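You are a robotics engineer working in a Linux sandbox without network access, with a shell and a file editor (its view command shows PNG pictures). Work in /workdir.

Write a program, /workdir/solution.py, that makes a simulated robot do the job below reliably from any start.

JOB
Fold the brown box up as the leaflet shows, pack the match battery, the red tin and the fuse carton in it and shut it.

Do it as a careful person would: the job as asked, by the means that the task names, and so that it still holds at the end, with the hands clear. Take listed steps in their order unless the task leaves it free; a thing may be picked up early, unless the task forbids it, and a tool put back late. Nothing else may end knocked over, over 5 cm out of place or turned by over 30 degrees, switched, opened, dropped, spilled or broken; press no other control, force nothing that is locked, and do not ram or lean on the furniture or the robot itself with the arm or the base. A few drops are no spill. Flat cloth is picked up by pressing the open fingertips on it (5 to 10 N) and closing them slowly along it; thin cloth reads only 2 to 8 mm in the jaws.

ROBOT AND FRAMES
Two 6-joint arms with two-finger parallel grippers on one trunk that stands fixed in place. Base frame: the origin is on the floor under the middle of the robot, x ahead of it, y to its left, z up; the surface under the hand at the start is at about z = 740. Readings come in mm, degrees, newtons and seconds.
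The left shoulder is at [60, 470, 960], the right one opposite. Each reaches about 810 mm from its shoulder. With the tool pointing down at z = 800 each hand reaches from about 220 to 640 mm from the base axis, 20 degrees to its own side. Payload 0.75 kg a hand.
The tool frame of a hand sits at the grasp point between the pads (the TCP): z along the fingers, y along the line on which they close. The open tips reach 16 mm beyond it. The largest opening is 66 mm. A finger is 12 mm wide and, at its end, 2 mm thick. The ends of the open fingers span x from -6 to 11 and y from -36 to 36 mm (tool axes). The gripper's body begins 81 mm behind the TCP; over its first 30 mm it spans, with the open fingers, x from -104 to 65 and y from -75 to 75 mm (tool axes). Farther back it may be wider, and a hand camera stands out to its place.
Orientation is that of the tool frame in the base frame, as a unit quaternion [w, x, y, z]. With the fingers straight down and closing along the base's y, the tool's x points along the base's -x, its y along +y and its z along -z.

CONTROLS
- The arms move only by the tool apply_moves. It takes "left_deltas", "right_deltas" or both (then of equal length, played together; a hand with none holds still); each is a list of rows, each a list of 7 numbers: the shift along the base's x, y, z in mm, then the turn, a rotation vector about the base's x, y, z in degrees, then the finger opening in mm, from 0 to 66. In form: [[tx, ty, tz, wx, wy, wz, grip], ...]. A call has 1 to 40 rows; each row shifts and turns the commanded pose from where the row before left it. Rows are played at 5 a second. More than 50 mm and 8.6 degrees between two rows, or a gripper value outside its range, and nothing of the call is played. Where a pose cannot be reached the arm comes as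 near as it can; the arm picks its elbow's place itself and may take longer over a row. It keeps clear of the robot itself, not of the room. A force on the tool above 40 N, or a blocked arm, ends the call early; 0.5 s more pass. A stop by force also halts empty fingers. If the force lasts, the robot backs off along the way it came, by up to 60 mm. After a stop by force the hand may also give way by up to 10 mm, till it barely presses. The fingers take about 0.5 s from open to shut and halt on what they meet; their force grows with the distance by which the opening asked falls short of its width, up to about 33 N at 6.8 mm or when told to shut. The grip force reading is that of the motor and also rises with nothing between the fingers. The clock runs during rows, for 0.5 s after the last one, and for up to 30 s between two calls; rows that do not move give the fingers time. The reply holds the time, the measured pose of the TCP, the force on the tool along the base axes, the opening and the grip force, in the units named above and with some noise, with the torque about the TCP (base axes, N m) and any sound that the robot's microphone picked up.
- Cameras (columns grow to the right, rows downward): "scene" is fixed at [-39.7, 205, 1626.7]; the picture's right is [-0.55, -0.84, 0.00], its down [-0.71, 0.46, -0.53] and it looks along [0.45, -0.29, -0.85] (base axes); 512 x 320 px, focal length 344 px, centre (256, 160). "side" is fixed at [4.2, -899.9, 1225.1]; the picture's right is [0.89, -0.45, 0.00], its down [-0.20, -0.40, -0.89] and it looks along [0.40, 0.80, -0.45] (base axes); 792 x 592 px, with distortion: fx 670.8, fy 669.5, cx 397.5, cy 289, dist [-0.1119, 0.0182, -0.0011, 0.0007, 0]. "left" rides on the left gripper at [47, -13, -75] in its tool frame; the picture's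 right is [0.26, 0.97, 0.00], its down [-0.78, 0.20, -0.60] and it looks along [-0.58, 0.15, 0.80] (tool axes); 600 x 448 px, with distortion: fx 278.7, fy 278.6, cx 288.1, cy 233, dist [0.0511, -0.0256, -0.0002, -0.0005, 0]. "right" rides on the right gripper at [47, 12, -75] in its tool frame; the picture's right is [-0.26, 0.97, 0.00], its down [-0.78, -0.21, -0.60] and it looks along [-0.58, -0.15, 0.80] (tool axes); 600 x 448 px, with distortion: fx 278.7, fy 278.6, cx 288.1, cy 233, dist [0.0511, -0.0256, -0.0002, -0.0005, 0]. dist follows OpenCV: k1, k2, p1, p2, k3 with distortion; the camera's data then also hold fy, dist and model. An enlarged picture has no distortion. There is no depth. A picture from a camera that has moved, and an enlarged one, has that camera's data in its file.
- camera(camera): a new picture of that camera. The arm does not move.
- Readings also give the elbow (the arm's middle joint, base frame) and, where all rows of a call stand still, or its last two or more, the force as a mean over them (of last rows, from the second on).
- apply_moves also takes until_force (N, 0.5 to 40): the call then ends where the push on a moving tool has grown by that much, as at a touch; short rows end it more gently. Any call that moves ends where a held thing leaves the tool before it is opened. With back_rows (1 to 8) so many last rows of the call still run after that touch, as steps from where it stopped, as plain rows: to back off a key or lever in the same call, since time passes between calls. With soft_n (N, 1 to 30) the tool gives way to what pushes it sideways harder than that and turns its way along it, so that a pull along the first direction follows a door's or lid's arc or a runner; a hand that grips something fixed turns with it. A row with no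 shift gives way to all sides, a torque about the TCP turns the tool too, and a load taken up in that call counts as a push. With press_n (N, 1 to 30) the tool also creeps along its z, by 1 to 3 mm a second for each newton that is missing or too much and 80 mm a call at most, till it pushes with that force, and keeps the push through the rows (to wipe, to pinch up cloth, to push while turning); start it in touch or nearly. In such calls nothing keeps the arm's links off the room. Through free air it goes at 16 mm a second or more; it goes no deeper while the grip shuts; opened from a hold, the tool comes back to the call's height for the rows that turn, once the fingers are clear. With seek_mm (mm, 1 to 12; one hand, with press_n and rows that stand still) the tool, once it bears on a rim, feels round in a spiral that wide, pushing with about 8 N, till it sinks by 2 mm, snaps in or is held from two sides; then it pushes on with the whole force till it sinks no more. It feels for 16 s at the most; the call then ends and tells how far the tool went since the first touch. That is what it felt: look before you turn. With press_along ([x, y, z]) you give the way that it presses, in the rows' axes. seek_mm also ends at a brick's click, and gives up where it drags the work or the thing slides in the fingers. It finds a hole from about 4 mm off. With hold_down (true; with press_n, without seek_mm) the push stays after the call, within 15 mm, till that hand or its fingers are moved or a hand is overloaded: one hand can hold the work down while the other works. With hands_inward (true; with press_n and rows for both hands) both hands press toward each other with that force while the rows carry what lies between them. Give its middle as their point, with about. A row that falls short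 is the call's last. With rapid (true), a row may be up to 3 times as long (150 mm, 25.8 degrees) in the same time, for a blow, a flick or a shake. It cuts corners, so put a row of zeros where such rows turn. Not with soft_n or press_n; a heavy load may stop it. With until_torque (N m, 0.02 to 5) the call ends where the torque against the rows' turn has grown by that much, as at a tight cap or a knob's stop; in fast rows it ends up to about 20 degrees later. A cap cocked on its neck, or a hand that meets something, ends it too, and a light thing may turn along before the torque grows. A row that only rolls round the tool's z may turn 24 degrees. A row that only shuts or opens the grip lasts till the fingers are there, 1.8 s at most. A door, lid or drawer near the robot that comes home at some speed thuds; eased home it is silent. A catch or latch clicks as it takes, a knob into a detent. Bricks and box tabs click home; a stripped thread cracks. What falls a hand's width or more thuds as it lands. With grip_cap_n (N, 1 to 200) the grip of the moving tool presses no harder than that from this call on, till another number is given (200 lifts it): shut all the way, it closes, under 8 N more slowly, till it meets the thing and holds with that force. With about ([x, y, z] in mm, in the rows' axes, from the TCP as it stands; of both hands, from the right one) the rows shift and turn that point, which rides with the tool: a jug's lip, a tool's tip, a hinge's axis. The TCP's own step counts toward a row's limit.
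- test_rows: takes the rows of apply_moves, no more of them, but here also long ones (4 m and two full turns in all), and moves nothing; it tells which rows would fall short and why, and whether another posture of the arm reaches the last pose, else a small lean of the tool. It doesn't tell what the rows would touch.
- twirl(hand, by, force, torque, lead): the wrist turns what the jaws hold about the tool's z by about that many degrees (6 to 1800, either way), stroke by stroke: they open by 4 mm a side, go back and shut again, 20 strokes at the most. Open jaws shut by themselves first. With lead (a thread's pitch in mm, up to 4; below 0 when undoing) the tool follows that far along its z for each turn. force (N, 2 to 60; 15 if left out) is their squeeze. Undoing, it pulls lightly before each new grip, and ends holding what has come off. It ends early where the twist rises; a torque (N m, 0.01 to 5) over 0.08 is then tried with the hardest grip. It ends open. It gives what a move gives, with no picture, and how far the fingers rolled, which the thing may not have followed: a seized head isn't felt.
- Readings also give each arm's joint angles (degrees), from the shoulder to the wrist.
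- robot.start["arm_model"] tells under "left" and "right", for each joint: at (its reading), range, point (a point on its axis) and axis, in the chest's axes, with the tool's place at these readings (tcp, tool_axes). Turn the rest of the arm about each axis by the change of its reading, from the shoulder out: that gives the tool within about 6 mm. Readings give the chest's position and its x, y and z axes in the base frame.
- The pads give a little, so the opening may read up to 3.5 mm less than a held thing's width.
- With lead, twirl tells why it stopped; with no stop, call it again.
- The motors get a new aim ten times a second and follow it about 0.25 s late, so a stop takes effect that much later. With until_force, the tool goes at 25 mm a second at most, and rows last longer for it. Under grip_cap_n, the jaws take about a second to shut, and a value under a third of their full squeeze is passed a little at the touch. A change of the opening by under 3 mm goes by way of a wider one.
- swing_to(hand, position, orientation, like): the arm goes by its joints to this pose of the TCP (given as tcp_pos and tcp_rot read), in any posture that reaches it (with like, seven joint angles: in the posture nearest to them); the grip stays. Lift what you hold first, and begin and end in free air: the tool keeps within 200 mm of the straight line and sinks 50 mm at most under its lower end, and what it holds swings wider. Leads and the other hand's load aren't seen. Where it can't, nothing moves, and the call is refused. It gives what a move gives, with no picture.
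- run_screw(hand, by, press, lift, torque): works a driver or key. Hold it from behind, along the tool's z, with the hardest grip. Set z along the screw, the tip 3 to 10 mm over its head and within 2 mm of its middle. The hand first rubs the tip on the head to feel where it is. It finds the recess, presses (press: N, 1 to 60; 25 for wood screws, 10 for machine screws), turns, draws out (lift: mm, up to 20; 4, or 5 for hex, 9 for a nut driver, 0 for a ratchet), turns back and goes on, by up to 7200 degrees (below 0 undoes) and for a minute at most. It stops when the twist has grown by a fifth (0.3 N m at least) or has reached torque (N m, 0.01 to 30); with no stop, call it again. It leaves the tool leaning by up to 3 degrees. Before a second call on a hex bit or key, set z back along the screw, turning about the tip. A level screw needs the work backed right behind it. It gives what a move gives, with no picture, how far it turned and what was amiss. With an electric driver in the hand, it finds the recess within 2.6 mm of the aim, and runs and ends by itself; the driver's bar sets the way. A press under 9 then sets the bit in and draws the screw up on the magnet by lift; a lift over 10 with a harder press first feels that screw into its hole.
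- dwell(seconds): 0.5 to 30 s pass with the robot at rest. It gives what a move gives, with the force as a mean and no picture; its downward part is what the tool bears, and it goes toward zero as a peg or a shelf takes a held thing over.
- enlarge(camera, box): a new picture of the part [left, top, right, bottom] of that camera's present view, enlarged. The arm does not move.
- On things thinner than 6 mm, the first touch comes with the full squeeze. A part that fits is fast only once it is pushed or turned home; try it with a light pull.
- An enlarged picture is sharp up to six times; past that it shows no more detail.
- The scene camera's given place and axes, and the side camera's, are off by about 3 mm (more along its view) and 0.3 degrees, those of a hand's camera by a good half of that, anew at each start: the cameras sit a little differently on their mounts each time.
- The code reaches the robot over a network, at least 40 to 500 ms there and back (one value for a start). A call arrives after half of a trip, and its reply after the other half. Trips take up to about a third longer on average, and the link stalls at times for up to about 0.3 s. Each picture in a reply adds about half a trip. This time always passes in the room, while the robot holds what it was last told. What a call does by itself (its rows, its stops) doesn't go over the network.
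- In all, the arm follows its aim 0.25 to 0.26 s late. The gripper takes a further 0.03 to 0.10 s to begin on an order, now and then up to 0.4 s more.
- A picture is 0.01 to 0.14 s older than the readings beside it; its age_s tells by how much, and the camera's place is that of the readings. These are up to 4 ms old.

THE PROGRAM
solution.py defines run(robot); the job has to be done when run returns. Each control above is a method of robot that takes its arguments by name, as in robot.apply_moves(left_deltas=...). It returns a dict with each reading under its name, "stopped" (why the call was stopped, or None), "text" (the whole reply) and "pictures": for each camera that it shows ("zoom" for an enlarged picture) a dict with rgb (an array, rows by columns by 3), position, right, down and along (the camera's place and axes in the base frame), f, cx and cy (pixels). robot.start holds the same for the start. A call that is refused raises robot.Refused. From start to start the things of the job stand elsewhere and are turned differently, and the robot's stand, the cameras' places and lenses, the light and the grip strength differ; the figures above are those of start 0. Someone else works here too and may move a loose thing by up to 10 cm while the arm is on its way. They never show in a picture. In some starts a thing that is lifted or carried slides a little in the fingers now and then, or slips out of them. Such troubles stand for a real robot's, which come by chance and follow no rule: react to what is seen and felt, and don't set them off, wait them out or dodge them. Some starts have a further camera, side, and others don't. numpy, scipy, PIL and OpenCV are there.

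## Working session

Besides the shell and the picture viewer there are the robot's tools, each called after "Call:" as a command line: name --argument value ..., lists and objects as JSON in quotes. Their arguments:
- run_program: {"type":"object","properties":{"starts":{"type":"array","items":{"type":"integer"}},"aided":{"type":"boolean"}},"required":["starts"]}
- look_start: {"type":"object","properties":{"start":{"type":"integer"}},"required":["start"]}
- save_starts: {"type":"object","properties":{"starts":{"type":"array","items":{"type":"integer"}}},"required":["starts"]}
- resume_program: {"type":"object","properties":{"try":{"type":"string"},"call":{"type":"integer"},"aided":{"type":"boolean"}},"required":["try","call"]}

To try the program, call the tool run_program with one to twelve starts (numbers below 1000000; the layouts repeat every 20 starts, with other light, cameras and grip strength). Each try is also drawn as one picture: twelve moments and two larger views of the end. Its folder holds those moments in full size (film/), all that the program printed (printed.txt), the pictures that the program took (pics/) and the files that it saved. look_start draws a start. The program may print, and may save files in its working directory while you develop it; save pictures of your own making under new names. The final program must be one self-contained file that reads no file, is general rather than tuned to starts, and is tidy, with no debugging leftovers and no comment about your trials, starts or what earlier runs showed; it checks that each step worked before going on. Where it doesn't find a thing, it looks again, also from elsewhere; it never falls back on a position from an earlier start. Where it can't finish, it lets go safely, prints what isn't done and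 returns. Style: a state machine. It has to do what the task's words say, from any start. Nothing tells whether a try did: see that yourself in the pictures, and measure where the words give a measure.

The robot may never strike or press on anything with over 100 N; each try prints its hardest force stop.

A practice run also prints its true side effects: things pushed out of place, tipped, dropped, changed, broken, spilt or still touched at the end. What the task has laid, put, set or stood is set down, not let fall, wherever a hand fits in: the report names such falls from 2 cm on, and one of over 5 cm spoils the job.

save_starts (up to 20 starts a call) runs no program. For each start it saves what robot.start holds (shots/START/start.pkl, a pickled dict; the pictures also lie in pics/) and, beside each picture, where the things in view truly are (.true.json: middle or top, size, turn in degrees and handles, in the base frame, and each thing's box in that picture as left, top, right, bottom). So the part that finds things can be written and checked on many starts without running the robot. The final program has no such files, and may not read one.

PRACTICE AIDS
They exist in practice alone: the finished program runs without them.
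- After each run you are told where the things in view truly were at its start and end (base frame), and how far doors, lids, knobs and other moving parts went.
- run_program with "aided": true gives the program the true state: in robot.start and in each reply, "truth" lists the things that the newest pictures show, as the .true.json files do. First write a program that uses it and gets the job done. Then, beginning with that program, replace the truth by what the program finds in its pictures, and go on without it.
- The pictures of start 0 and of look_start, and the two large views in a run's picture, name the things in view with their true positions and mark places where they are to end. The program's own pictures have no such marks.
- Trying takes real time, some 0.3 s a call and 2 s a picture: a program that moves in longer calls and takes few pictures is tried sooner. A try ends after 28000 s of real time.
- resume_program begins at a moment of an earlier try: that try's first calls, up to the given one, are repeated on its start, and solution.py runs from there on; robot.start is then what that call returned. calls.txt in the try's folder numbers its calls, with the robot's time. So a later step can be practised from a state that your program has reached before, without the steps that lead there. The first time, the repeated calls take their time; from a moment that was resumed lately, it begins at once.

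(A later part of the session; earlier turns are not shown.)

```bash
cd /workdir && ls && ls src my dev && wc -l src/* && cat mk.sh d.sh && cat src/a_geom.py src/b_blank.py
```

```text
__pycache__
d.sh
dbg.txt
dev
mk.sh
my
pics
runs
sheet.py
shots
solution.py
src
start0
dev:
arm0.py
arm1.py
core0.py
e1.py
e10.py
e11.py
e12.py
e13.py
e14.py
e15.py
e16.py
e2.py
e3.py
e4.py
e5.py
e6.py
e7.py
e8.py
e9.py
exp.py
exp1.py
model0.py
prim.py

my:
a.png
cal.py
cal2.py
cal_004_start15.pkl
cal_004_start18.pkl
geo.py
kq.py
kq2.py
lay.py
leaf.png
outl.py
rect.png
rect.py
scenes_a.png
scenes_b.png
slot.py
stiff.py
stiff2.py
stiff3.py
t.py
top.py

src:
a_geom.py
b_blank.py
c_arm.py
e_fold.py
t1.py
t2.py
t3.py
t4.py
t5.py
t6.py
z_dev.py
   82 src/a_geom.py
   94 src/b_blank.py
  282 src/c_arm.py
  306 src/e_fold.py
    7 src/t1.py
    7 src/t2.py
    7 src/t3.py
   12 src/t4.py
   11 src/t5.py
   12 src/t6.py
   54 src/z_dev.py
  874 total
cd /workdir/src; cat a_*.py b_*.py c_*.py $(ls d_*.py 2>/dev/null) e_*.py $(ls f_*.py g_*.py 2>/dev/null) z_dev.py $1.py > ../solution.py; cd ..; python3 -m py_compile solution.py
cat $(ls -dt runs/*|head -1)/dbg.txt | cut -c1-260
"""Fold the brown box, pack the battery, the tin and the carton in it, and shut it.

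Lengths are in mm, angles in degrees and forces in N, in the base frame unless told otherwise.
"""
import re
from dataclasses import dataclass, field

import cv2
import numpy as np
from scipy import ndimage
from scipy.optimize import least_squares
from scipy.spatial.transform import Rotation

X, Y, Z = np.eye(3)


class Trouble(Exception):
    """A step that cannot be finished."""


# ---------------------------------------------------------------- geometry

def vec(*values):
    return np.array(values, float)


def norm(v):
    return float(np.linalg.norm(v))


def unit(v):
    return np.asarray(v, float) / norm(v)


def cos(angle):
    return np.cos(np.radians(angle))


def sin(angle):
    return np.sin(np.radians(angle))


def atan2(y, x):
    return np.degrees(np.arctan2(y, x))


def wrap(angle, period=360):
    return (angle + period / 2) % period - period / 2


def turn_by(rotation_vector):
    return cv2.Rodrigues(np.radians(np.asarray(rotation_vector, float)))[0]


def turn_vector(matrix):
    return Rotation.from_matrix(matrix).as_rotvec(degrees=True)


def about_z(angle):
    c, s = cos(angle), sin(angle)
    return np.array([[c, -s, 0], [s, c, 0], [0, 0, 1]])


def about_y(angle):
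    c, s = cos(angle), sin(angle)
    return np.array([[c, 0, s], [0, 1, 0], [-s, 0, c]])


def level(azimuth):
    return vec(cos(azimuth), sin(azimuth), 0)


def upright(x_axis):
    """The tool pointing straight down, with its x along x_axis."""
    x = unit(np.asarray(x_axis, float) * [1, 1, 0])
    return np.column_stack([x, np.cross(-Z, x), -Z])


def leaning(turn, toward, angle):
    """The tool at `turn`, tipped so that its fingers point by `angle` toward a level direction."""
    return turn_by(angle * np.cross(unit(toward), Z)) @ turn


# ---------------------------------------------------------------- the blank
# Box frame: u across the box, v toward its front wall, w up from the table.

CARD = 3.0


def mirrored(outline):
    return [(-u, v) for u, v in outline[::-1]]


def symmetric(half):
    return half + mirrored(half)


@dataclass
class Panel:
    parent: str
    pivot: tuple      # a point of its crease on the flat blank
    outward: tuple    # the way that it extends from the crease
    outline: list

    @property
    def length(self):
        """From the pivot straight out to the edge."""
        points = np.array(self.outline) - self.pivot
        out, aside = points @ self.outward, points @ (-self.outward[1], self.outward[0])
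        return max(np.interp(0, *zip(*sorted([(aside[i - 1], out[i - 1]), (aside[i], out[i])])))
                   for i in range(len(out)) if aside[i - 1] * aside[i] < 0)


SIDE = [(101.5, -83), (152, -83), (152, 83), (101.5, 83)]
FRONT_EAR = [(104.5, 83), (150, 83), (150, 124), (140.3, 143.5), (104.5, 143.5)]
BACK_EAR = [(104.5, -83), (104.5, -141), (140.3, -141), (150, -121.5), (150, -83)]
WING = [(97, -295), (139.3, -277.5), (139.3, -190.5), (131, -174), (124, -162), (114, -151),
        (104, -144.5), (97, -143.5)]
PANELS = {
    "base": Panel(None, (0, 0), (0, 1), symmetric([(101.5, -86.5), (101.5, 86.5)])),
    "far side": Panel("base", (101.5, 0), (1, 0), SIDE),
    "near side": Panel("base", (-101.5, 0), (-1, 0), mirrored(SIDE)),
    "far front ear": Panel("far side", (127, 83), (0, 1), FRONT_EAR),
    "near front ear": Panel("near side", (-127, 83), (0, 1), mirrored(FRONT_EAR)),
    "far back ear": Panel("far side", (127, -83), (0, -1), BACK_EAR),
    "near back ear": Panel("near side", (-127, -83), (0, -1), mirrored(BACK_EAR)),
    "front": Panel("base", (0, 86.5), (0, 1), symmetric([(102.5, 86.5), (102.5, 137.5)])),
    "top": Panel("front", (0, 137.5), (0, 1), symmetric([(98.5, 137.5), (98.5, 144.4)])),
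    "inner": Panel("top", (0, 144.4), (0, 1), symmetric(
        [(98.5, 144.4), (95.7, 194), (73.5, 194), (71.5, 197.3), (41, 197.3), (39, 194)])),
    "back": Panel("base", (0, -86.5), (0, -1), symmetric([(101.5, -137.6), (101.5, -86.5)])),
    "lid": Panel("back", (0, -137.6), (0, -1), symmetric([(97, -301), (97, -137.6)])),
    "far wing": Panel("lid", (97, -232), (1, 0), WING),
    "near wing": Panel("lid", (-97, -232), (-1, 0), mirrored(WING)),
    "flap": Panel("lid", (0, -301), (0, -1), symmetric([(80, -344), (91.5, -301)])),
}


@dataclass
class Box:
    centre: np.ndarray    # the middle of the base's underside
    yaw: float
    angle: dict = field(default_factory=lambda: dict.fromkeys(PANELS, 0.0))

    def way(self, u, v, w=0):
        return about_z(self.yaw) @ vec(u, v, w)

    def at(self, u, v, w=0):
        return self.centre + self.way(u, v, w)

    def local(self, point):
        return (point - self.centre) @ about_z(self.yaw)

    def moved(self, centre, yaw):
        return Box(vec(*centre[:2], self.centre[2]), yaw, dict(self.angle))

    def frames(self):
        """For each panel the turn and shift that take the flat blank's points to their places."""
        frames = {"base": (about_z(self.yaw), self.centre)}
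        for name, panel in PANELS.items():
            if panel.parent:
                turn, shift = frames[panel.parent]
                pivot = vec(*panel.pivot, CARD / 2)
                fold = turn_by(self.angle[name] * vec(panel.outward[1], -panel.outward[0], 0))
                frames[name] = turn @ fold, shift + turn @ (pivot - fold @ pivot)
        return frames

    def on(self, name, u, v, w=CARD / 2):
        turn, shift = self.frames()[name]
        return shift + turn @ vec(u, v, w)

    def corners(self):
        """The corners of every panel."""
        return {name: shift + np.array([(u, v, CARD / 2) for u, v in PANELS[name].outline]) @ turn.T
                for name, (turn, shift) in self.frames().items()}
```

```bash
cd /workdir && cat src/c_arm.py
```

```text
# ---------------------------------------------------------------- arms

JOINTS = [0, 1, 3, 4, 5, 6]                               # the readings that belong to real joints
JOINT_RANGE = vec([-175, 175], [-104, 69], [2, 178], [-175, 175], [-105, 124], [-172, 172])
JOINT_SLACK = vec(.15, .65, .42, .2, .3, .22)             # how far friction lets a joint trail
JOINT_STIFFNESS = vec(90, 330, 300, 35, 150, 10)          # N m per radian
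UPPER_ARM, FOREARM, WRIST = vec(59.55, 0, 300), 300.0, 200.0
TIP = vec(2.5, 0, 16)                                     # between the fingertips, in tool axes
OPEN = 66.0
FULL_GRIP = 200
CLEAR_HEIGHT = 825.0                                      # fingertips pass over the open box here


@dataclass
class Goal:
    """The tool's point `tool` at `point`; what is left out stays as it is.

    The tool then pushes with `force` at its point `bearing` and twists with `torque` (N m).
    """
    point: np.ndarray = None
    turn: np.ndarray = None
    grip: float = None
    force: np.ndarray = (0, 0, 0)
    torque: np.ndarray = (0, 0, 0)
    tool: np.ndarray = tuple(TIP)
    bearing: np.ndarray = None
    rows: int = 1


class Arm:
    """Kinematics and elasticity of one arm."""

    def __init__(self, name, model, chest):
        self.name = name
        self.sign = 1 if name == "right" else -1
        self.shoulder = chest + vec(*model["point"][0][:2], 0)

    def chain(self, q):
        """The tool's place and turn, and a point and the axis of each joint."""
        s = self.sign
        waist = about_z(s * q[0])
        elbow = self.shoulder + waist @ about_y(q[1]) @ UPPER_ARM
        forearm = waist @ about_y(q[1] + q[2])
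        wrist = elbow + FOREARM * forearm[:, 2]
        rolled = forearm @ about_z(s * q[3])
        turn = rolled @ about_y(q[4]) @ about_z(s * q[5])
        points = np.array([self.shoulder, self.shoulder, elbow, wrist, wrist, wrist])
        axes = np.array([s * Z, waist[:, 1], waist[:, 1], s * forearm[:, 2], rolled[:, 1],
                         s * turn[:, 2]])
        return wrist + WRIST * turn[:, 2], turn, points, axes

    def forward(self, q):
        return self.chain(q)[:2]

    def inverse(self, place, turn):
        """The joint angles for a pose of the TCP, or None where it is too far."""
        d = place - WRIST * turn[:, 2] - self.shoulder
        upper, crook = norm(UPPER_ARM), atan2(UPPER_ARM[0], UPPER_ARM[2])
        c = (d @ d - upper ** 2 - FOREARM ** 2) / (2 * upper * FOREARM)
        if abs(c) > 1:
            return None
        bend, waist = np.degrees(np.arccos(c)), atan2(d[1], d[0])
        lift = (atan2(norm(d[:2]), d[2]) - crook
                - atan2(FOREARM * sin(bend), upper + FOREARM * cos(bend)))
        m = (about_z(waist) @ about_y(lift + bend + crook)).T @ turn
        return vec(self.sign * waist, lift, bend + crook, self.sign * atan2(m[1, 2], m[0, 2]),
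                   atan2(norm(m[:2, 2]), m[2, 2]), self.sign * atan2(m[2, 1], -m[2, 0]))

    def give(self, q, point, force, torque):
        """By how much the joints' aims must lead to push and twist like this at a point."""
        _, _, points, axes = self.chain(q)
        moments = np.cross((point - points) / 1000, force) + torque
        return np.degrees((axes * moments).sum(1) / JOINT_STIFFNESS)


class Hand(Arm):
    """Moves one arm, allowing for its joints' offsets, softness and friction."""

    def __init__(self, link, name):
        start = link.robot.start
        super().__init__(name, start["arm_model"][name], vec(*start["chest position"]).round(-1))
        self.link = link
        self.offsets = np.zeros(6)        # true joint angles less their readings
        self.grip = min(OPEN, self.gap)
        self.run = np.zeros(6)            # each joint's last travel in one direction
        self.aim = self.strain = self.lead = self.command = None
        self.reckon(self.load())

    def reading(self, what):
        return self.link.reply[f"{self.name}_{what}"]

    @property
    def gap(self):
        return self.reading("finger_gap")

    @property
    def squeeze(self):
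        return self.reading("gripper_force")

    @property
    def force(self):
        return vec(*self.reading("force"))

    @property
    def read_pose(self):
        w, x, y, z = self.reading("tcp_rot")
        return vec(*self.reading("tcp_pos")), Rotation.from_quat([x, y, z, w]).as_matrix()

    @property
    def joints(self):
        read = vec(*self.reading("joint angles"))[JOINTS]
        finer = self.inverse(*self.read_pose)
        return finer if finer is not None and abs(finer - read).max() < 1.5 else read

    @property
    def pose(self):
        return self.forward(self.joints + self.offsets)

    def at(self, tool=TIP):
        place, turn = self.pose
        return place + turn @ tool

    def load(self):
        """How far the joints' aims lead them, going by the force reading."""
        q = self.joints
        return self.give(q, self.forward(q)[0], -self.force, -vec(*self.reading("torque")))

    def reckon(self, lead, strain=0):
        """Take the arm to be where it reads, its aim leading by friction and strain."""
        self.aim, self.lead, self.strain = self.joints, lead + np.zeros(6), strain + np.zeros(6)
        self.command = self.aim + self.lead + self.strain

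    def reaches(self, point, turn, margin=3, tool=TIP):
        q = self.inverse(point - turn @ tool, turn)
        if q is None:
            return False
        q = q - self.offsets
        return bool(np.all((q > JOINT_RANGE[:, 0] + margin) & (q < JOINT_RANGE[:, 1] - margin)))

    def leaned_to_reach(self, points, turn, tool=TIP):
        """The turn, tipped away from the shoulder by as much as it takes to reach all points."""
        away = (np.mean(points, 0) - self.shoulder) * [1, 1, 0]
        for angle in range(0, 45, 3):
            tipped = leaning(turn, away, angle)
            if all(self.reaches(point, tipped, 6, tool) for point in points):
                return tipped
        raise Trouble(f"the {self.name} hand cannot reach {np.round(points[0])}")

    def steps(self, goal, step, swing):
        """True joint angles on the way to a goal; wide turns go by the joints, within their ranges."""
        q0 = self.aim + self.offsets
        place, turn0 = self.forward(q0)
        point0 = place + turn0 @ goal.tool
        point1 = point0 if goal.point is None else goal.point
        turn1 = turn0 if goal.turn is None else goal.turn
        q1 = self.inverse(point1 - turn1 @ goal.tool, turn1)
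        if q1 is None:
            raise Trouble(f"the {self.name} hand cannot reach {np.round(point1)}")
        change = turn_vector(turn1 @ turn0.T)
        wide = abs(q1[5] - q0[5]) > 100
        angle = max(norm(change), abs(q1[5] - q0[5]) if wide else 0)
        count = int(max(goal.rows, np.ceil(norm(point1 - point0) / step), np.ceil(angle / swing)))
        for part in np.arange(1, count + 1) / count:
            between = q0 + (q1 - q0) * part
            turn = self.forward(between)[1] if wide else turn_by(change * part) @ turn0
            q = self.inverse(point0 + (point1 - point0) * part - turn @ goal.tool, turn)
            yield part, between if q is None else q

    def rows(self, goals, step, swing, friction):
        """The rows for some goals, and for each row the goal that it serves."""
        rows, owners = [], []
        place, turn = self.forward(self.command)
        self.run = np.zeros(6)
        for number, goal in enumerate(goals):
            self.grip = self.grip if goal.grip is None else float(np.clip(goal.grip, 0, OPEN))
            bearing = goal.tool if goal.bearing is None else goal.bearing
            strain0, lead0 = self.strain, self.lead
            for part, q in list(self.steps(goal, step, swing)):
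                tcp, axes = self.forward(q)
                wanted = self.give(q, tcp + axes @ bearing, vec(*goal.force), vec(*goal.torque))
                strain, aim = strain0 + (wanted - strain0) * part, q - self.offsets
                change = aim + strain - self.aim - self.strain
                self.run = np.where(self.run * change < 0, change, self.run + change)
                if friction:
                    self.lead = np.clip(self.lead + 8 * change,
                                        np.minimum(-JOINT_SLACK, .7 * self.lead),
                                        np.maximum(JOINT_SLACK, .7 * self.lead))
                else:
                    self.lead = lead0 * (1 - part)
                self.aim, self.strain, self.command = aim, strain, aim + strain + self.lead
                next_place, next_turn = self.forward(self.command)
                shift, change = next_place - place, turn_vector(next_turn @ turn.T)
                count = int(max(1, np.ceil(norm(shift) / 49), np.ceil(norm(change) / 8.5)))
                rows += [[*(shift / count).tolist(), *(change / count).tolist(), self.grip]] * count
                owners += [number] * count
                place, turn = next_place, next_turn
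        return rows, owners

    def push(self, *goals, step=30, swing=6, friction=False, persist=False, **options):
        """Go on from the last goal, in touch with something. Tells whether all rows ran.

        With `persist`, a panel that slides out of the fingers does not end the move.
        """
        for _ in range(4):
            rows, owners = self.rows(goals, step, swing, friction)
            played = self.link.play(self, rows, **options)
            if played == len(rows):
                return True
            self.reckon(self.load())
            if not (persist and self.link.lost_hold):
                break
            goals = goals[owners[played]:]
        return False

    def bear(self, *goals, **options):
        """Like push, but from where the tool is and with the force that it feels now."""
        self.reckon(0, self.load())
        return self.push(*goals, **options)

    def move(self, *goals, **options):
        """Move through free air."""
        done = self.push(*goals, friction=True, **options)
        if done:
            trailing = np.clip(self.command - self.joints, -JOINT_SLACK, JOINT_SLACK)
            self.reckon(np.where(abs(self.run) > 3 * JOINT_SLACK, JOINT_SLACK * np.sign(self.run),
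                                 trailing))
        return done

    def settle(self, point, turn, tool=TIP, within=1.5):
        """Move through free air, and correct until the tool is there."""
        for _ in range(4):
            self.move(Goal(point, turn, tool=tool))
            if norm(self.at(tool) - point) < within:
                break

    def easiest(self, point, turn):
        """Of a turn and the same one with the fingers swapped, that with the wrist less wound up."""
        def winding(choice):
            q = self.inverse(point - choice @ TIP, choice)
            return np.inf if q is None else abs(q[5])
        return min(turn, turn @ about_z(180), key=winding)

    def rise(self, height):
        point = self.at()
        if point[2] < height:
            self.reckon(self.load())
            self.move(Goal(vec(*point[:2], height)))

    def travel(self, point, turn, grip=None, tool=TIP):
        """Go up, across and down to a point."""
        here = self.at(tool)
        height = max(CLEAR_HEIGHT, point[2])
        goals = [Goal(vec(*here[:2], height), tool=tool)] if here[2] < height - 15 else []
        goals += [Goal(vec(*point[:2], height), turn, grip, tool=tool), Goal(point, tool=tool)]
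        self.move(*goals, step=40, swing=8, grip_cap_n=FULL_GRIP)

    def stay(self, seconds):
        self.link.reply = self.link.robot.dwell(seconds=seconds)


class Link:
    """The robot and its newest readings."""

    def __init__(self, robot):
        self.robot = robot
        self.reply = robot.start
        self.left, self.right = Hand(self, "left"), Hand(self, "right")

    @property
    def lost_hold(self):
        return "left the tool" in self.reply["text"]

    def play(self, hand, rows, **options):
        """Tells how many rows were done."""
        for first in range(0, len(rows), 40):
            self.reply = self.robot.apply_moves(
                **{f"{hand.name}_deltas": rows[first:first + 40]}, **options)
            if self.reply["stopped"] or "out of reach" in self.reply["text"]:
                row = re.search(r"row (\d+)", self.reply["text"])
                return min(len(rows), first + int(row[1])) - 1 if row else first
        return len(rows)
```

```bash
cd /workdir && cat src/e_fold.py; cat src/z_dev.py
```

```text
# ---------------------------------------------------------------- folding

LYING = 12.0      # below this angle only friction can lift a panel's edge


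class Crease:
    """One hand at a panel whose parent lies flat on the table.

    The inner fingertip stands in the crease and holds the parent down, while the hand rolls
    about it and the outer finger takes the panel's edge along. The card springs back after
    each roll, but less far, so that the next bite is deeper.
    """

    def __init__(self, hand, box, name, along=0.0):
        panel = PANELS[name]
        self.hand, self.length = hand, panel.length
        self.out = box.way(*panel.outward)
        self.axis = np.cross(Z, self.out)
        self.line = box.at(*panel.pivot, CARD) + along * self.axis
        self.straight = hand.easiest(self.line + self.out * self.length / 2, upright(self.axis))
        self.side = np.sign(self.straight[:, 1] @ self.out)
        self.table = box.centre[2]

    def turn(self, roll):
        return turn_by(-roll * self.axis) @ self.straight

    def inner(self, gap):
        return TIP - self.side * (gap / 2 + 2) * Y

    def outer(self, gap):
        return TIP + self.side * gap / 2 * Y

    @property
    def anchor(self):
        return self.hand.at(self.inner(self.hand.gap))

    def roll(self, angle, press, drag=0, twist=0, grip=None, swing=2, **options):
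        goal = Goal(self.anchor, self.turn(angle), grip, -press * Z - drag * self.out,
                    -twist * self.axis, self.inner(self.hand.gap))
        done = self.hand.bear(goal, swing=swing, **options)
        self.note("roll")  #D
        return done

    def spread(self, gap, press, **options):
        """Open or close the fingers while the inner tip stays where it stands."""
        count = int(np.ceil(abs(gap - self.hand.gap) / 9))
        gaps = np.linspace(self.hand.gap, gap, count + 1)[1:]
        done = self.hand.bear(*[Goal(self.anchor, None, g, -press * Z, tool=self.inner(g))
                                for g in gaps], **options)
        self.note("spread")  #D
        return done

    def land(self, rest):
        """Stand the inner tip on the parent, with the outer one over the table beyond the edge."""
        hand, reach = self.hand, self.length * cos(rest)
        gap = min(OPEN, reach + 22)
        flat, inner, outer = -atan2(CARD, gap), self.inner(gap), self.outer(gap)
        spot = self.line - (gap + 4 - reach) / 2 * self.out
        turn = self.turn(flat - 2.5 if rest < LYING else flat + 2.5)
        hand.travel(spot + (14 + self.length * sin(rest)) * Z, turn, gap, inner)
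        hand.settle(spot + 9 * Z, turn, inner)
        if rest < LYING:
            hand.push(Goal(spot + 2 * Z, tool=inner), Goal(force=-14 * Z, tool=outer, rows=2))
            self.table = hand.at(outer)[2]
            self.note("table")  #D
        hand.push(Goal(spot, self.turn(flat + 2.5), tool=inner, rows=2),
                  Goal(force=-14 * Z, tool=inner, rows=2))
        hand.bear(Goal(self.anchor, self.turn(flat + 2.5), force=-14 * Z, tool=inner, rows=2))
        self.note("landed")  #D

    def holds_edge(self, gap):
        return self.hand.gap > gap - 10 and self.hand.squeeze > 5

    def break_in(self, top=50):
        """The first roll, from the flat, where friction alone holds the edge."""
        hand, gap = self.hand, self.length - 2.5
        drop = self.anchor[2] - self.table - .3
        flat = -atan2(CARD - .3, gap) - atan2(drop - CARD + .3, hand.gap)
        hand.push(Goal(None, self.turn(-atan2(drop, hand.gap)), None, -14 * Z,
                       tool=self.inner(hand.gap)),
                  Goal(None, self.turn(flat), gap, -14 * Z, bearing=self.inner(gap), rows=2))
        self.note("bite")  #D
        self.roll(flat, 26, drag=3)
        self.roll(flat + 2, 26, drag=4, twist=.1, grip=0, grip_cap_n=15)
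        self.roll(flat + 9.5, 26, drag=7, twist=.3, swing=1.5)
        if self.holds_edge(gap):
            self.roll(22, 26, drag=7, twist=.4, swing=1.6, grip_cap_n=22)
        if self.holds_edge(gap):
            self.roll(top, 22, drag=5, twist=.3, swing=3)
        return self.holds_edge(gap)

    def let_back(self, rest):
        """Let the panel spring back, and stand astride it again."""
        self.spread(self.length + 7, 14, grip_cap_n=FULL_GRIP)
        self.roll(-1, 14, swing=5)

    def stand_up(self, rest):
        """From astride a panel that stands off the table to a deep pinch on it."""
        hand = self.hand
        for _ in range(3):
            steep = rest > 33
            self.spread(0 if steep else self.length * cos(rest) - 5, 10 if steep else 18,
                        grip_cap_n=26 if steep else 20)
            if steep:
                hand.push(Goal(force=-10 * Z, rows=2))
                self.note("pinch")  #D
            if hand.gap < 12:
                return hand.gap > .8
            gap = hand.gap
            self.roll(49, 18, drag=3, twist=.3, grip=0, swing=3.5, grip_cap_n=18)
            if not self.holds_edge(gap - 10):
                return False
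            rest = .6 * (rest + 50 - 12)
            self.let_back(rest)
        return False

    def overbend(self, roll, seconds):
        """With a deep pinch, bend the panel past the upright and bring it back."""
        hand, height = self.hand, 6
        foot = hand.at()
        hand.push(Goal(foot, grip=12), grip_cap_n=FULL_GRIP)
        hand.push(Goal(foot + height * Z, self.turn(0)), Goal(grip=0, rows=2), friction=True)
        self.note("deep")  #D
        foot = hand.at() - height * Z

        def bent(angle, **load):
            return Goal(foot + height * (cos(angle) * Z - sin(angle) * self.out), self.turn(angle),
                        **load)

        hand.push(*[bent(roll * part, force=-3 * Z, torque=-.3 * self.axis)
                    for part in (.25, .5, .75, 1)], swing=4, friction=True)
        hand.stay(seconds)
        self.note("over")  #D
        hand.push(*[bent(roll * part) for part in (.66, .33, 0)], friction=True)
        self.note("back")  #D

    def squash(self, angle):
        """From astride the upright panel, stand the inner tip well inside and press the panel over."""
        hand, inset, wide = self.hand, self.length + 2, self.inner(OPEN)
        foot = vec(*hand.at()[:2], self.line[2])
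        spot = foot - inset * self.out
        hand.bear(Goal(foot + 7 * Z, self.turn(0), rows=2), Goal(grip=OPEN, rows=3),
                  grip_cap_n=FULL_GRIP)
        hand.move(Goal(spot + 6 * Z, self.turn(2), tool=wide, rows=2))
        hand.push(Goal(spot, tool=wide), Goal(force=-18 * Z, tool=wide, rows=2))
        self.note("wide")  #D
        anchor = self.anchor
        hinge = anchor + (inset - 2) * self.out - CARD / 2 * Z

        def on_panel(a):
            radius = inset * sin(min(a - 85, 44))
            return (hinge + radius * (cos(a) * self.out + sin(a) * Z)
                    + CARD / 2 * (sin(a) * self.out - cos(a) * Z))

        def anchored(a):
            span = on_panel(a) - anchor
            gap = norm(span) - 2
            return Goal(anchor, self.turn(max(2, atan2(span[2], span @ self.out))), gap, -18 * Z,
                        tool=self.inner(gap))

        hand.bear(Goal(anchor, None, 58, -18 * Z, tool=self.inner(58)),
                  *[anchored(a) for a in (95, 110, 120, 130)], swing=4, persist=True)
        self.note("130")  #D
        hinge = hinge + hand.at(self.outer(hand.gap)) - on_panel(130)
        for a, gap in ((137, 28), (144, 21), (150, 15), (155, 15), (160, 15), (165, 12)):
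            if a > angle: break
            hand.push(Goal(on_panel(a), self.turn(40), gap, -18 * Z, tool=self.outer(gap), rows=2), persist=True)
            self.note("squashed %d" % a)  #D
        zoom(hand.link, self.line)  #D
        hand.push(Goal(on_panel(135), self.turn(42), 30, -8 * Z, tool=self.outer(30), rows=3),
                  *[anchored(a) for a in (115, 95)],
                  Goal(anchor, self.turn(2), OPEN, -8 * Z, tool=wide, rows=2), persist=True)
        self.note("back")  #D

    def pinch(self):
        """From astride the upright panel to a pinch on it."""
        hand = self.hand
        hand.reckon(hand.load())
        hand.move(Goal(self.line + 10 * Z, self.turn(0), 30), Goal(grip=0, rows=2))
        self.note("pinched")  #D

    def leave(self, gap=36):
        hand = self.hand
        hand.bear(Goal(hand.at() + 2 * Z, rows=2), Goal(grip=max(gap, hand.gap), rows=2),
                  grip_cap_n=FULL_GRIP)
        hand.rise(self.line[2] + 75)
        self.note("left")  #D


def twist_ear(hand, box, name, most=164):
    """Pinch an ear from above and swing it in about its crease, well past the square."""
    across, along = np.sign(PANELS[name].pivot)
    radius, height = 48, 30
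    hinge = box.at(102.5 * across, 83 * along, height)

    def swung(angle, flip, lift=0, **more):
        way = box.way(-across * sin(angle), along * cos(angle))
        return Goal(hinge + radius * way + lift * Z, upright(flip * way), **more)

    def winding(flip):
        rolls = [hand.inverse(goal.point - goal.turn @ TIP, goal.turn)[5]
                 for goal in (swung(angle, flip) for angle in np.linspace(-6, most, 10))]
        return abs(np.unwrap(rolls, period=360)).max()

    flip = min((1, -1), key=winding)
    say(name, flip, winding(1), winding(-1))  #D
    first = swung(-6, flip)
    hand.travel(first.point + 32 * Z, first.turn, 44)
    hand.settle(first.point + 28 * Z, first.turn, within=3)
    hand.move(first, swung(-2, flip, grip=20), Goal(grip=0, rows=2), step=14)
    note("held", hand)  #D
    for part in ((15, 30, 45), (60, 75, 90), (105, 120, 135), (150, most)):
        hand.move(*[swung(angle, flip, 2) for angle in part], swing=7.5)
        note("twisted", hand)  #D
    zoom(hand.link, hinge)  #D
    hand.move(*[swung(angle, flip, 1) for angle in (135, 120, 105, 92)], Goal(grip=22, rows=2),
              swung(92, flip, 45), swing=7.5)
    note("let go", hand)  #D


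def slide_blank(hand, box, spot, shift):
    """Press on a spot of the flat blank and draw it along the table."""
    turn = hand.easiest(spot, upright(-X))
    hand.travel(spot + 12 * Z, turn, OPEN)
    hand.settle(spot + 7 * Z, turn, within=3)
    hand.push(Goal(spot), Goal(force=-18 * Z, rows=2))
    target = hand.at() + shift
    for _ in range(2 + int(norm(shift) / 80)):
        rest = (target - hand.at()) * [1, 1, 0]
        if norm(rest) < 6:
            break
        force = -18 * Z + 7 * unit(rest)
        hand.bear(Goal(hand.at(), turn, force=force, rows=2),
                  Goal(hand.at() + unit(rest) * min(80, norm(rest)), force=force), step=10)
    hand.bear(Goal(hand.at(), turn, force=-12 * Z, rows=2))
    hand.bear(Goal(hand.at() + 3 * Z))
    hand.rise(spot[2] + 70)


def carry_box(hand, box, centre, yaw):
    """With the hand holding one of its walls, slide the box to a new place."""
    place, turn = hand.pose
    change, moved = about_z(yaw - box.yaw), box.moved(centre, yaw)
    point, turn = moved.centre + change @ (place - box.centre), change @ turn
    hand.reckon(hand.load())
    hand.move(Goal(point, turn, tool=(0, 0, 0)), step=16, swing=3)
    return moved



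def pinch_wall(hand, box, name, along=0.0, height=10):
    """Take hold of a wall that stands, which also sets it upright."""
    crease = Crease(hand, box, name, along)
    lean = crease.length * cos(box.angle[name]) / 2 * crease.out
    hand.travel(crease.line + lean + 62 * Z, crease.turn(0), 50)
    hand.settle(crease.line + lean + 58 * Z, crease.turn(0), within=4)
    hand.move(Goal(crease.line + lean + height * Z), Goal(crease.line + height * Z, grip=20),
              Goal(grip=0, rows=2), step=20)
    crease.note("pinched")  #D
    return crease


def pin(hand, spot, toward, lean, gap):
    """Press the card onto the table with both fingertips."""
    turn = leaning(upright(toward), toward, lean)
    hand.travel(spot + 70 * Z, turn, gap)
    hand.settle(spot + 9 * Z, turn, within=3)
    hand.push(Goal(spot + 2 * Z), Goal(force=-20 * Z, rows=2))
    note("pinned", hand)  #D


def roll_front(hand, box, along=45):
    """Push the front wall up by its inner wall, roll that over the ears and pinch it home."""
    out = box.way(0, 1)
    straight = hand.easiest(box.at(0, 86, 20), upright(box.way(1, 0)))
    side = np.sign(straight[:, 1] @ out)

    def bent(front, top, inner):
        state = box.moved(box.centre, box.yaw)
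        state.angle.update(front=front, top=top, inner=inner)
        return state

    def pushing(angles, lean, gap, press=0):
        return Goal(bent(*angles).on("inner", along, 186, 0), leaning(straight, -out, lean), gap,
                    -press * Z, tool=TIP - side * gap / 2 * Y)

    def astride(angles, height, press):
        span = bent(*angles).on("front", along, 86.5 + height, 0) - bent(*angles).on("inner", along, 186, 0)
        return pushing(angles, atan2(-span[2], span @ out), norm(span), press)

    first = pushing((0, 0, box.angle["inner"]), 42, 0)
    first.point = first.point + 22 * out
    hand.travel(first.point, first.turn, 0, first.tool)
    hand.settle(first.point, first.turn, first.tool, within=3)
    note("behind", hand, first.tool)  #D
    hand.move(pushing((0, 0, 52), 42, 0), pushing((15, 5, 62), 42, 0),
              *[pushing((15 + 5 * k, 9, 70 + 1.4 * k), 42 - 2.2 * k, 4.8 * k) for k in range(1, 11)],
              step=5, swing=3)
    def show(): note("roll", hand, TIP - side * hand.gap / 2 * Y)
    show()
    for ang, h, press in (((78, 8, 82), 42, 3), ((90, 8, 82), 42, 3), ((91, 8, 100), 38, 6), ((91, 8, 115), 32, 8), ((91, 10, 128), 25, 8), ((91, 15, 135), 20, 8), ((91, 30, 130), 17, 6), ((91, 50, 120), 14, 3), ((91, 70, 110), 12, 0)):
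        g = astride(ang, h, press); g.rows = 3
        hand.push(g, persist=True); say(ang, box.local(g.point), g.grip)
        show()
    hand.push(Goal(grip=0, rows=3)); show()

import pickle
np.set_printoptions(precision=1, suppress=True, linewidth=220)
ALLOFFS={15:dict(right=[-0.1,0.26,0.07,0.8,-0.28,-4.22],left=[-0.98,-0.03,-0.54,1.35,2.42,2.3]),18:dict(right=[2.33,-0.4,1.36,-3.08,-4.39,1.56],left=[0.64,0.54,-0.61,-2.61,0.58,-1.19])}
TRUE={'left side':'far side','right side':'near side','left front ear':'far front ear','right front ear':'near front ear','left back ear':'far back ear','right back ear':'near back ear','front wall':'front','wall top':'top','inner wall':'inner','back wall':'back','lid':'lid','left lid wing':'far wing','right lid wing':'near wing','lid flap':'flap'}
OUT=open('dbg.txt','w'); DEV={'n':0,'ang':{},'z0':738.1}
def say(*a): print(*a,file=OUT,flush=True)
class Spy:
    def __init__(s,robot): s.r=robot; s.start=robot.start; s.Refused=robot.Refused; s.take(robot.start)
    def take(s,r):
        DEV['reply']=r
        for t in r.get('truth',[]):
            if t['name'][10:] in TRUE: DEV['ang'][TRUE[t['name'][10:]]]=t['now']
            else: DEV[t['name']]=t
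    def __getattr__(s,k):
        def f(**kw):
            r=getattr(s.r,k)(**kw); DEV['n']+=1; s.take(r)
            extra=[l for l in r['text'].split('\n') if not l.startswith(('left_','right_','chest','clock','left joints','right joints','stops so far','force stops'))]
            if extra and k=='apply_moves': say('   >>',' | '.join(extra)[:240])
            return r
        return f
def true_box():
    t=DEV['brown box']; b=Box(vec(*t['centre'][:2],DEV['z0']),t['yaw']%360-180); b.angle.update(DEV['ang']); return b
def short(n): return ''.join(w[0] for w in n.split()) if ' ' in n else n
def state():
    if 'brown box' not in DEV: return ''
    t=DEV['brown box']; return ' '.join(f'{short(k)}:{v:.0f}' for k,v in DEV['ang'].items() if abs(v)>.8)+f" | {t['centre'][0]:.0f} {t['centre'][1]:.0f} {t['yaw']%360-180:.0f}"+(f" tilt {t['tilt']}" if t['tilt'] else '')
def note(tag,hand=None,tool=TIP):
    if hand is None or 'brown box' not in DEV: say(DEV['n'],DEV['reply'].get('clock'),tag,state()); return
    b=true_box(); say(DEV['n'],hand.link.reply['clock'],tag,b.local(hand.at(tool)),'F',hand.force@about_z(b.yaw),'g',hand.gap,hand.squeeze,state())
def crease_note(s,tag):
    if 'brown box' not in DEV: say(DEV['n'],tag,s.hand.gap,s.hand.squeeze); return
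    h=s.hand; b=true_box(); g=h.gap; M=np.array([s.out,s.axis,Z]); z=h.pose[1][:,2]; H=b.at(*PANELS[s.name].pivot,CARD)
    say(DEV['n'],h.link.reply['clock'],tag,'in',M@(h.at(s.inner(g))-H),'out',(M@(h.at(s.outer(g))-H))[::2],'phi %.0f'%atan2(z@s.out,-z[2]),'F',(M@h.force).round(),'g',g,h.squeeze,s.name,DEV['ang'].get(s.name),state().split('|')[1])
Crease.note=crease_note
_init=Crease.__init__
def _named(s,hand,box,name,*a,**k): s.name=name; _init(s,hand,box,name,*a,**k)
Crease.__init__=_named
def setup(robot,start):
    link=Link(Spy(robot)); DEV['pics']=pickle.load(open(f'/workdir/shots/{start}/start.pkl','rb'))['pictures']
    for h in(link.left,link.right): h.offsets=vec(*ALLOFFS[start][h.name])
    return link
def zoom(link,P,cam='side',w=110):
    p=DEV['pics'][cam]; d=P-p['position']; x=p['f']*(d@p['right'])/(d@p['along'])+p['cx']; y=p['f']*(d@p['down'])/(d@p['along'])+p['cy']
    link.robot.enlarge(camera=cam,box=[int(x-w),int(y-w*.75),int(x+w),int(y+w*.75)])
def raise_panel(hand,name,along=0,top=50):
    for k in range(3):
        box=true_box(); rest=box.angle[name]; c=Crease(hand,box,name,along); c.land(rest)
        if rest<12:
            if not c.break_in(top): c.leave(); hand.link.robot.camera(camera='scene'); continue
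            rest=25; c.let_back(rest)
        if c.stand_up(rest): return c
        c.leave()
    raise Trouble(name)
```

```bash
cd /workdir && cat src/t4.py src/t5.py src/t6.py; tail -25 runs/058_start15/solution.py; cat my/lay.py my/top.py; python3 my/lay.py
```

```text
def run(robot):
    link=setup(robot,15); L,R=link.left,link.right
    look=lambda: link.robot.camera(camera='scene')
    look(); c=pinch_wall(R,true_box(),'near side'); carry_box(R,true_box(),(375,-225),0); c.leave()
    look(); b=true_box(); R.travel(vec(330,-350,850),upright(Y))
    pin(L,b.at(0,184,3),b.way(0,-1),42,OPEN)
    for n in('near back ear','far back ear','far front ear','near front ear'):
        twist_ear(R,b,n)
    L.bear(Goal(L.at()+4*Z,rows=2)); L.rise(830); L.travel(vec(300,250,900),upright(-Y))
    look(); c=pinch_wall(R,true_box(),'near side'); carry_box(R,true_box(),(340,-30),8); c.leave()
    R.travel(vec(330,-300,900),upright(Y))
    zoom(link,true_box().at(0,0,30),w=140); note('end')
def run(robot):
    link=setup(robot,15); L,R=link.left,link.right; L.grip=0
    look=lambda: link.robot.camera(camera='scene')
    look(); b=true_box()
    L.push(Goal(grip=0,rows=5),grip_cap_n=8); note('light',L)
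    R.push(Goal(b.at(-84,81,57)))
    for f in(36,46,56,66):
        R.bear(Goal(R.at(),force=-25*Z,rows=2)); R.push(Goal(force=-f*Z),Goal(force=-f*Z,rows=2)); note('press %d'%f,R)
    R.bear(Goal(R.at()+10*Z,rows=2)); R.rise(850); note('off',L)
    L.bear(Goal(L.at()+2*Z,grip=20,rows=2),grip_cap_n=200); note('open',L)
    L.bear(Goal(L.at(),grip=50,rows=2)); note('open',L)
def run(robot):
    link=setup(robot,15); L,R=link.left,link.right
    look=lambda: link.robot.camera(camera='scene')
    look(); b=true_box()
    R.travel(vec(350,-300,860),upright(Y))
    L.push(Goal(b.at(45,83,27),grip=20,rows=2),Goal(grip=0,rows=2)); carry_box(L,b,(368,-30),6)
    L.bear(Goal(L.at()+2*Z,rows=2),Goal(grip=36,rows=2)); L.rise(850); L.travel(vec(300,250,900),upright(-Y))
    for n in('far wing','near wing'):
        look(); c=raise_panel(R,n); c.overbend(47,.5); c.squash(160); c.leave()
    look(); c=raise_panel(R,'flap'); c.overbend(47,.5); c.leave()
    R.travel(vec(250,-400,900),upright(Y))
    zoom(link,true_box().at(0,-150,30),w=150); note('end')
    for h in(link.left,link.right): h.offsets=vec(*ALLOFFS[start][h.name])
    return link
def zoom(link,P,cam='side',w=110):
    p=DEV['pics'][cam]; d=P-p['position']; x=p['f']*(d@p['right'])/(d@p['along'])+p['cx']; y=p['f']*(d@p['down'])/(d@p['along'])+p['cy']
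    link.robot.enlarge(camera=cam,box=[int(x-w),int(y-w*.75),int(x+w),int(y+w*.75)])
def raise_panel(hand,name,along=0,top=50):
    for k in range(3):
        box=true_box(); rest=box.angle[name]; c=Crease(hand,box,name,along); c.land(rest)
        if rest<12:
            if not c.break_in(top): c.leave(); hand.link.robot.camera(camera='scene'); continue
            rest=25; c.let_back(rest)
        if c.stand_up(rest): return c
        c.leave()
    raise Trouble(name)
def run(robot):
    link=setup(robot,15); L,R=link.left,link.right; L.grip=0
    look=lambda: link.robot.camera(camera='scene')
    look(); b=true_box()
    L.push(Goal(grip=0,rows=5),grip_cap_n=8); note('light',L)
    R.push(Goal(b.at(-84,81,57)))
    for f in(36,46,56,66):
        R.bear(Goal(R.at(),force=-25*Z,rows=2)); R.push(Goal(force=-f*Z),Goal(force=-f*Z,rows=2)); note('press %d'%f,R)
    R.bear(Goal(R.at()+10*Z,rows=2)); R.rise(850); note('off',L)
    L.bear(Goal(L.at()+2*Z,grip=20,rows=2),grip_cap_n=200); note('open',L)
    L.bear(Goal(L.at(),grip=50,rows=2)); note('open',L)
import sys,json,glob
exec(open('dev/core0.py').read())
ims=[]
for k in range(20):
    S=pickle.load(open(f'shots/{k}/start.pkl','rb')); p=S['pictures']['scene']
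    xs=np.arange(900,50,-2.5); ys=np.arange(600,-700,-2.5); X,Y=np.meshgrid(xs,ys,indexing='ij')
    uv=proj(p,np.stack([X,Y,0*X+740],-1)).astype('f4')
    im=cv2.remap(p['rgb'][...,::-1].copy(),uv[...,0],uv[...,1],cv2.INTER_LINEAR)
    for x in range(100,900,100): cv2.line(im,(0,int((900-x)/2.5)),(520,int((900-x)/2.5)),(255,255,255) if x==500 else (90,90,90),1)
    for y in range(-600,600,200): cv2.line(im,(int((600-y)/2.5),0),(int((600-y)/2.5),340),(255,255,255) if y==0 else (90,90,90),1)
    cv2.putText(im,str(k),(4,24),0,.9,(0,0,255),2); ims.append(cv2.resize(im,None,fx=.85,fy=.85,interpolation=cv2.INTER_AREA))
    T={}
    for f in glob.glob(f'shots/{k}/pics/*.true.json'):
        d=json.load(open(f)); d=d if isinstance(d,list) else d.get('things',d)
        for t in d: T[t['name']]=t
    print(k,'side' in S['pictures'],*[f"{n[:7]}({T[n]['centre'][0]:.0f},{T[n]['centre'][1]:.0f},{T[n].get('yaw',0):.0f})" for n in('brown box','match battery','red tin','fuse carton') if n in T],[n for n in T if not n.startswith(('brown','match b','red tin','fuse c'))])
cv2.imwrite('my/a.png',np.vstack([np.hstack(ims[i:i+4]) for i in range(0,20,4)]))
import json,glob,numpy as np,cv2,pickle,sys
sys.path.insert(0,'my')
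def proj(p,P):
    d=P-p['position']; x=d@p['right']; y=d@p['down']; z=d@p['along']
    x=x/z;y=y/z
    bad=(z<10)|(x*x+y*y>2.5)
    if 'dist' in p:
        k1,k2,p1,p2,k3=p['dist']; r=x*x+y*y; g=1+k1*r+k2*r*r+k3*r**3
        x,y=x*g+2*p1*x*y+p2*(r+2*x*x), y*g+p1*(r+2*y*y)+2*p2*x*y
    return np.where(bad,-9,p['f']*x+p['cx']),p.get('fy',p['f'])*y+p['cy']
out=[]
for s,cam,z in [(0,'scene',833),(9,'scene',740),(1,'scene',740),(2,'scene',740),(8,'scene',833),(14,'side',740),(15,'side',740),(5,'side',740)]:
    p=pickle.load(open(f'shots/{s}/start.pkl','rb'))['pictures'][cam]
    y,x=np.meshgrid(np.arange(600,-700,-3.),np.arange(900,-100,-3.))
    a,b=proj(p,np.stack([x,y,0*x+z],-1))
    im=cv2.remap(p['rgb'][...,::-1],a.astype('f4'),b.astype('f4'),cv2.INTER_LINEAR)
    for X in range(0,900,100):
        r=int((900-X)/3); im[r,::3]=(255,255,0); cv2.putText(im,str(X),(0,r),0,.35,(255,0,255))
    for Y in range(-600,600,200):
        c=int((600-Y)/3); im[::3,c]=(255,255,0); cv2.putText(im,str(Y),(c,10),0,.35,(255,0,255))
    cv2.putText(im,f'{s} z={z}',(30,30),0,.5,(0,0,255))
    out.append(im)
cv2.imwrite('my/a.png',np.vstack([np.hstack(out[:4]),np.hstack(out[4:])]))
0 True brown b(327,-145,159) match b(519,178,97) red tin(451,98,135) fuse ca(327,149,-114) []
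1 True brown b(462,-164,178) match b(319,148,-50) red tin(488,269,-146) fuse ca(520,76,-30) []
2 True brown b(322,-166,169) match b(558,130,-164) red tin(435,80,169) fuse ca(427,231,-15) []
3 True brown b(385,-55,163) match b(336,195,171) red tin(445,331,-166) fuse ca(617,95,-134) []
4 True brown b(363,-121,158) match b(261,126,-57) red tin(470,124,22) fuse ca(563,92,99) []
5 True brown b(286,-191,-164) match b(261,189,19) red tin(385,86,-81) fuse ca(470,131,71) []
6 True brown b(337,-123,159) match b(333,186,7) red tin(429,151,-1) fuse ca(506,171,-179) []
7 True brown b(311,-202,-174) match b(366,228,105) red tin(369,91,26) fuse ca(461,89,-163) []
8 True brown b(348,-199,160) match b(484,245,120) red tin(374,103,156) fuse ca(557,69,-101) ['leaflet']
9 True brown b(422,-148,149) match b(602,150,8) red tin(600,40,56) fuse ca(468,115,-58) []
10 True brown b(350,-61,-161) match b(272,212,-79) red tin(384,270,26) fuse ca(525,226,-41) []
11 True brown b(363,-181,-177) match b(284,152,46) red tin(423,96,8) fuse ca(409,205,145) []
12 True brown b(329,-128,164) match b(487,190,143) red tin(362,131,22) fuse ca(583,68,-135) []
13 True brown b(311,-270,-180) match b(381,145,28) red tin(346,19,-180) fuse ca(515,-48,100) ['leaflet']
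14 True brown b(288,-121,166) match b(254,297,-5) red tin(275,155,15) fuse ca(390,178,43) ['leaflet']
15 True brown b(316,-6,174) match b(346,224,-81) red tin(516,372,127) fuse ca(517,255,170) []
16 True brown b(486,-243,-180) match b(323,105,88) red tin(508,18,37) fuse ca(536,133,169) []
17 True brown b(431,-230,159) match b(319,161,-108) red tin(365,40,-36) fuse ca(468,88,-73) []
18 True brown b(356,-1,179) match b(269,285,-75) red tin(438,291,45) fuse ca(584,311,-160) []
19 True brown b(361,-204,159) match b(320,86,-1) red tin(470,134,169) fuse ca(525,46,128) []
```

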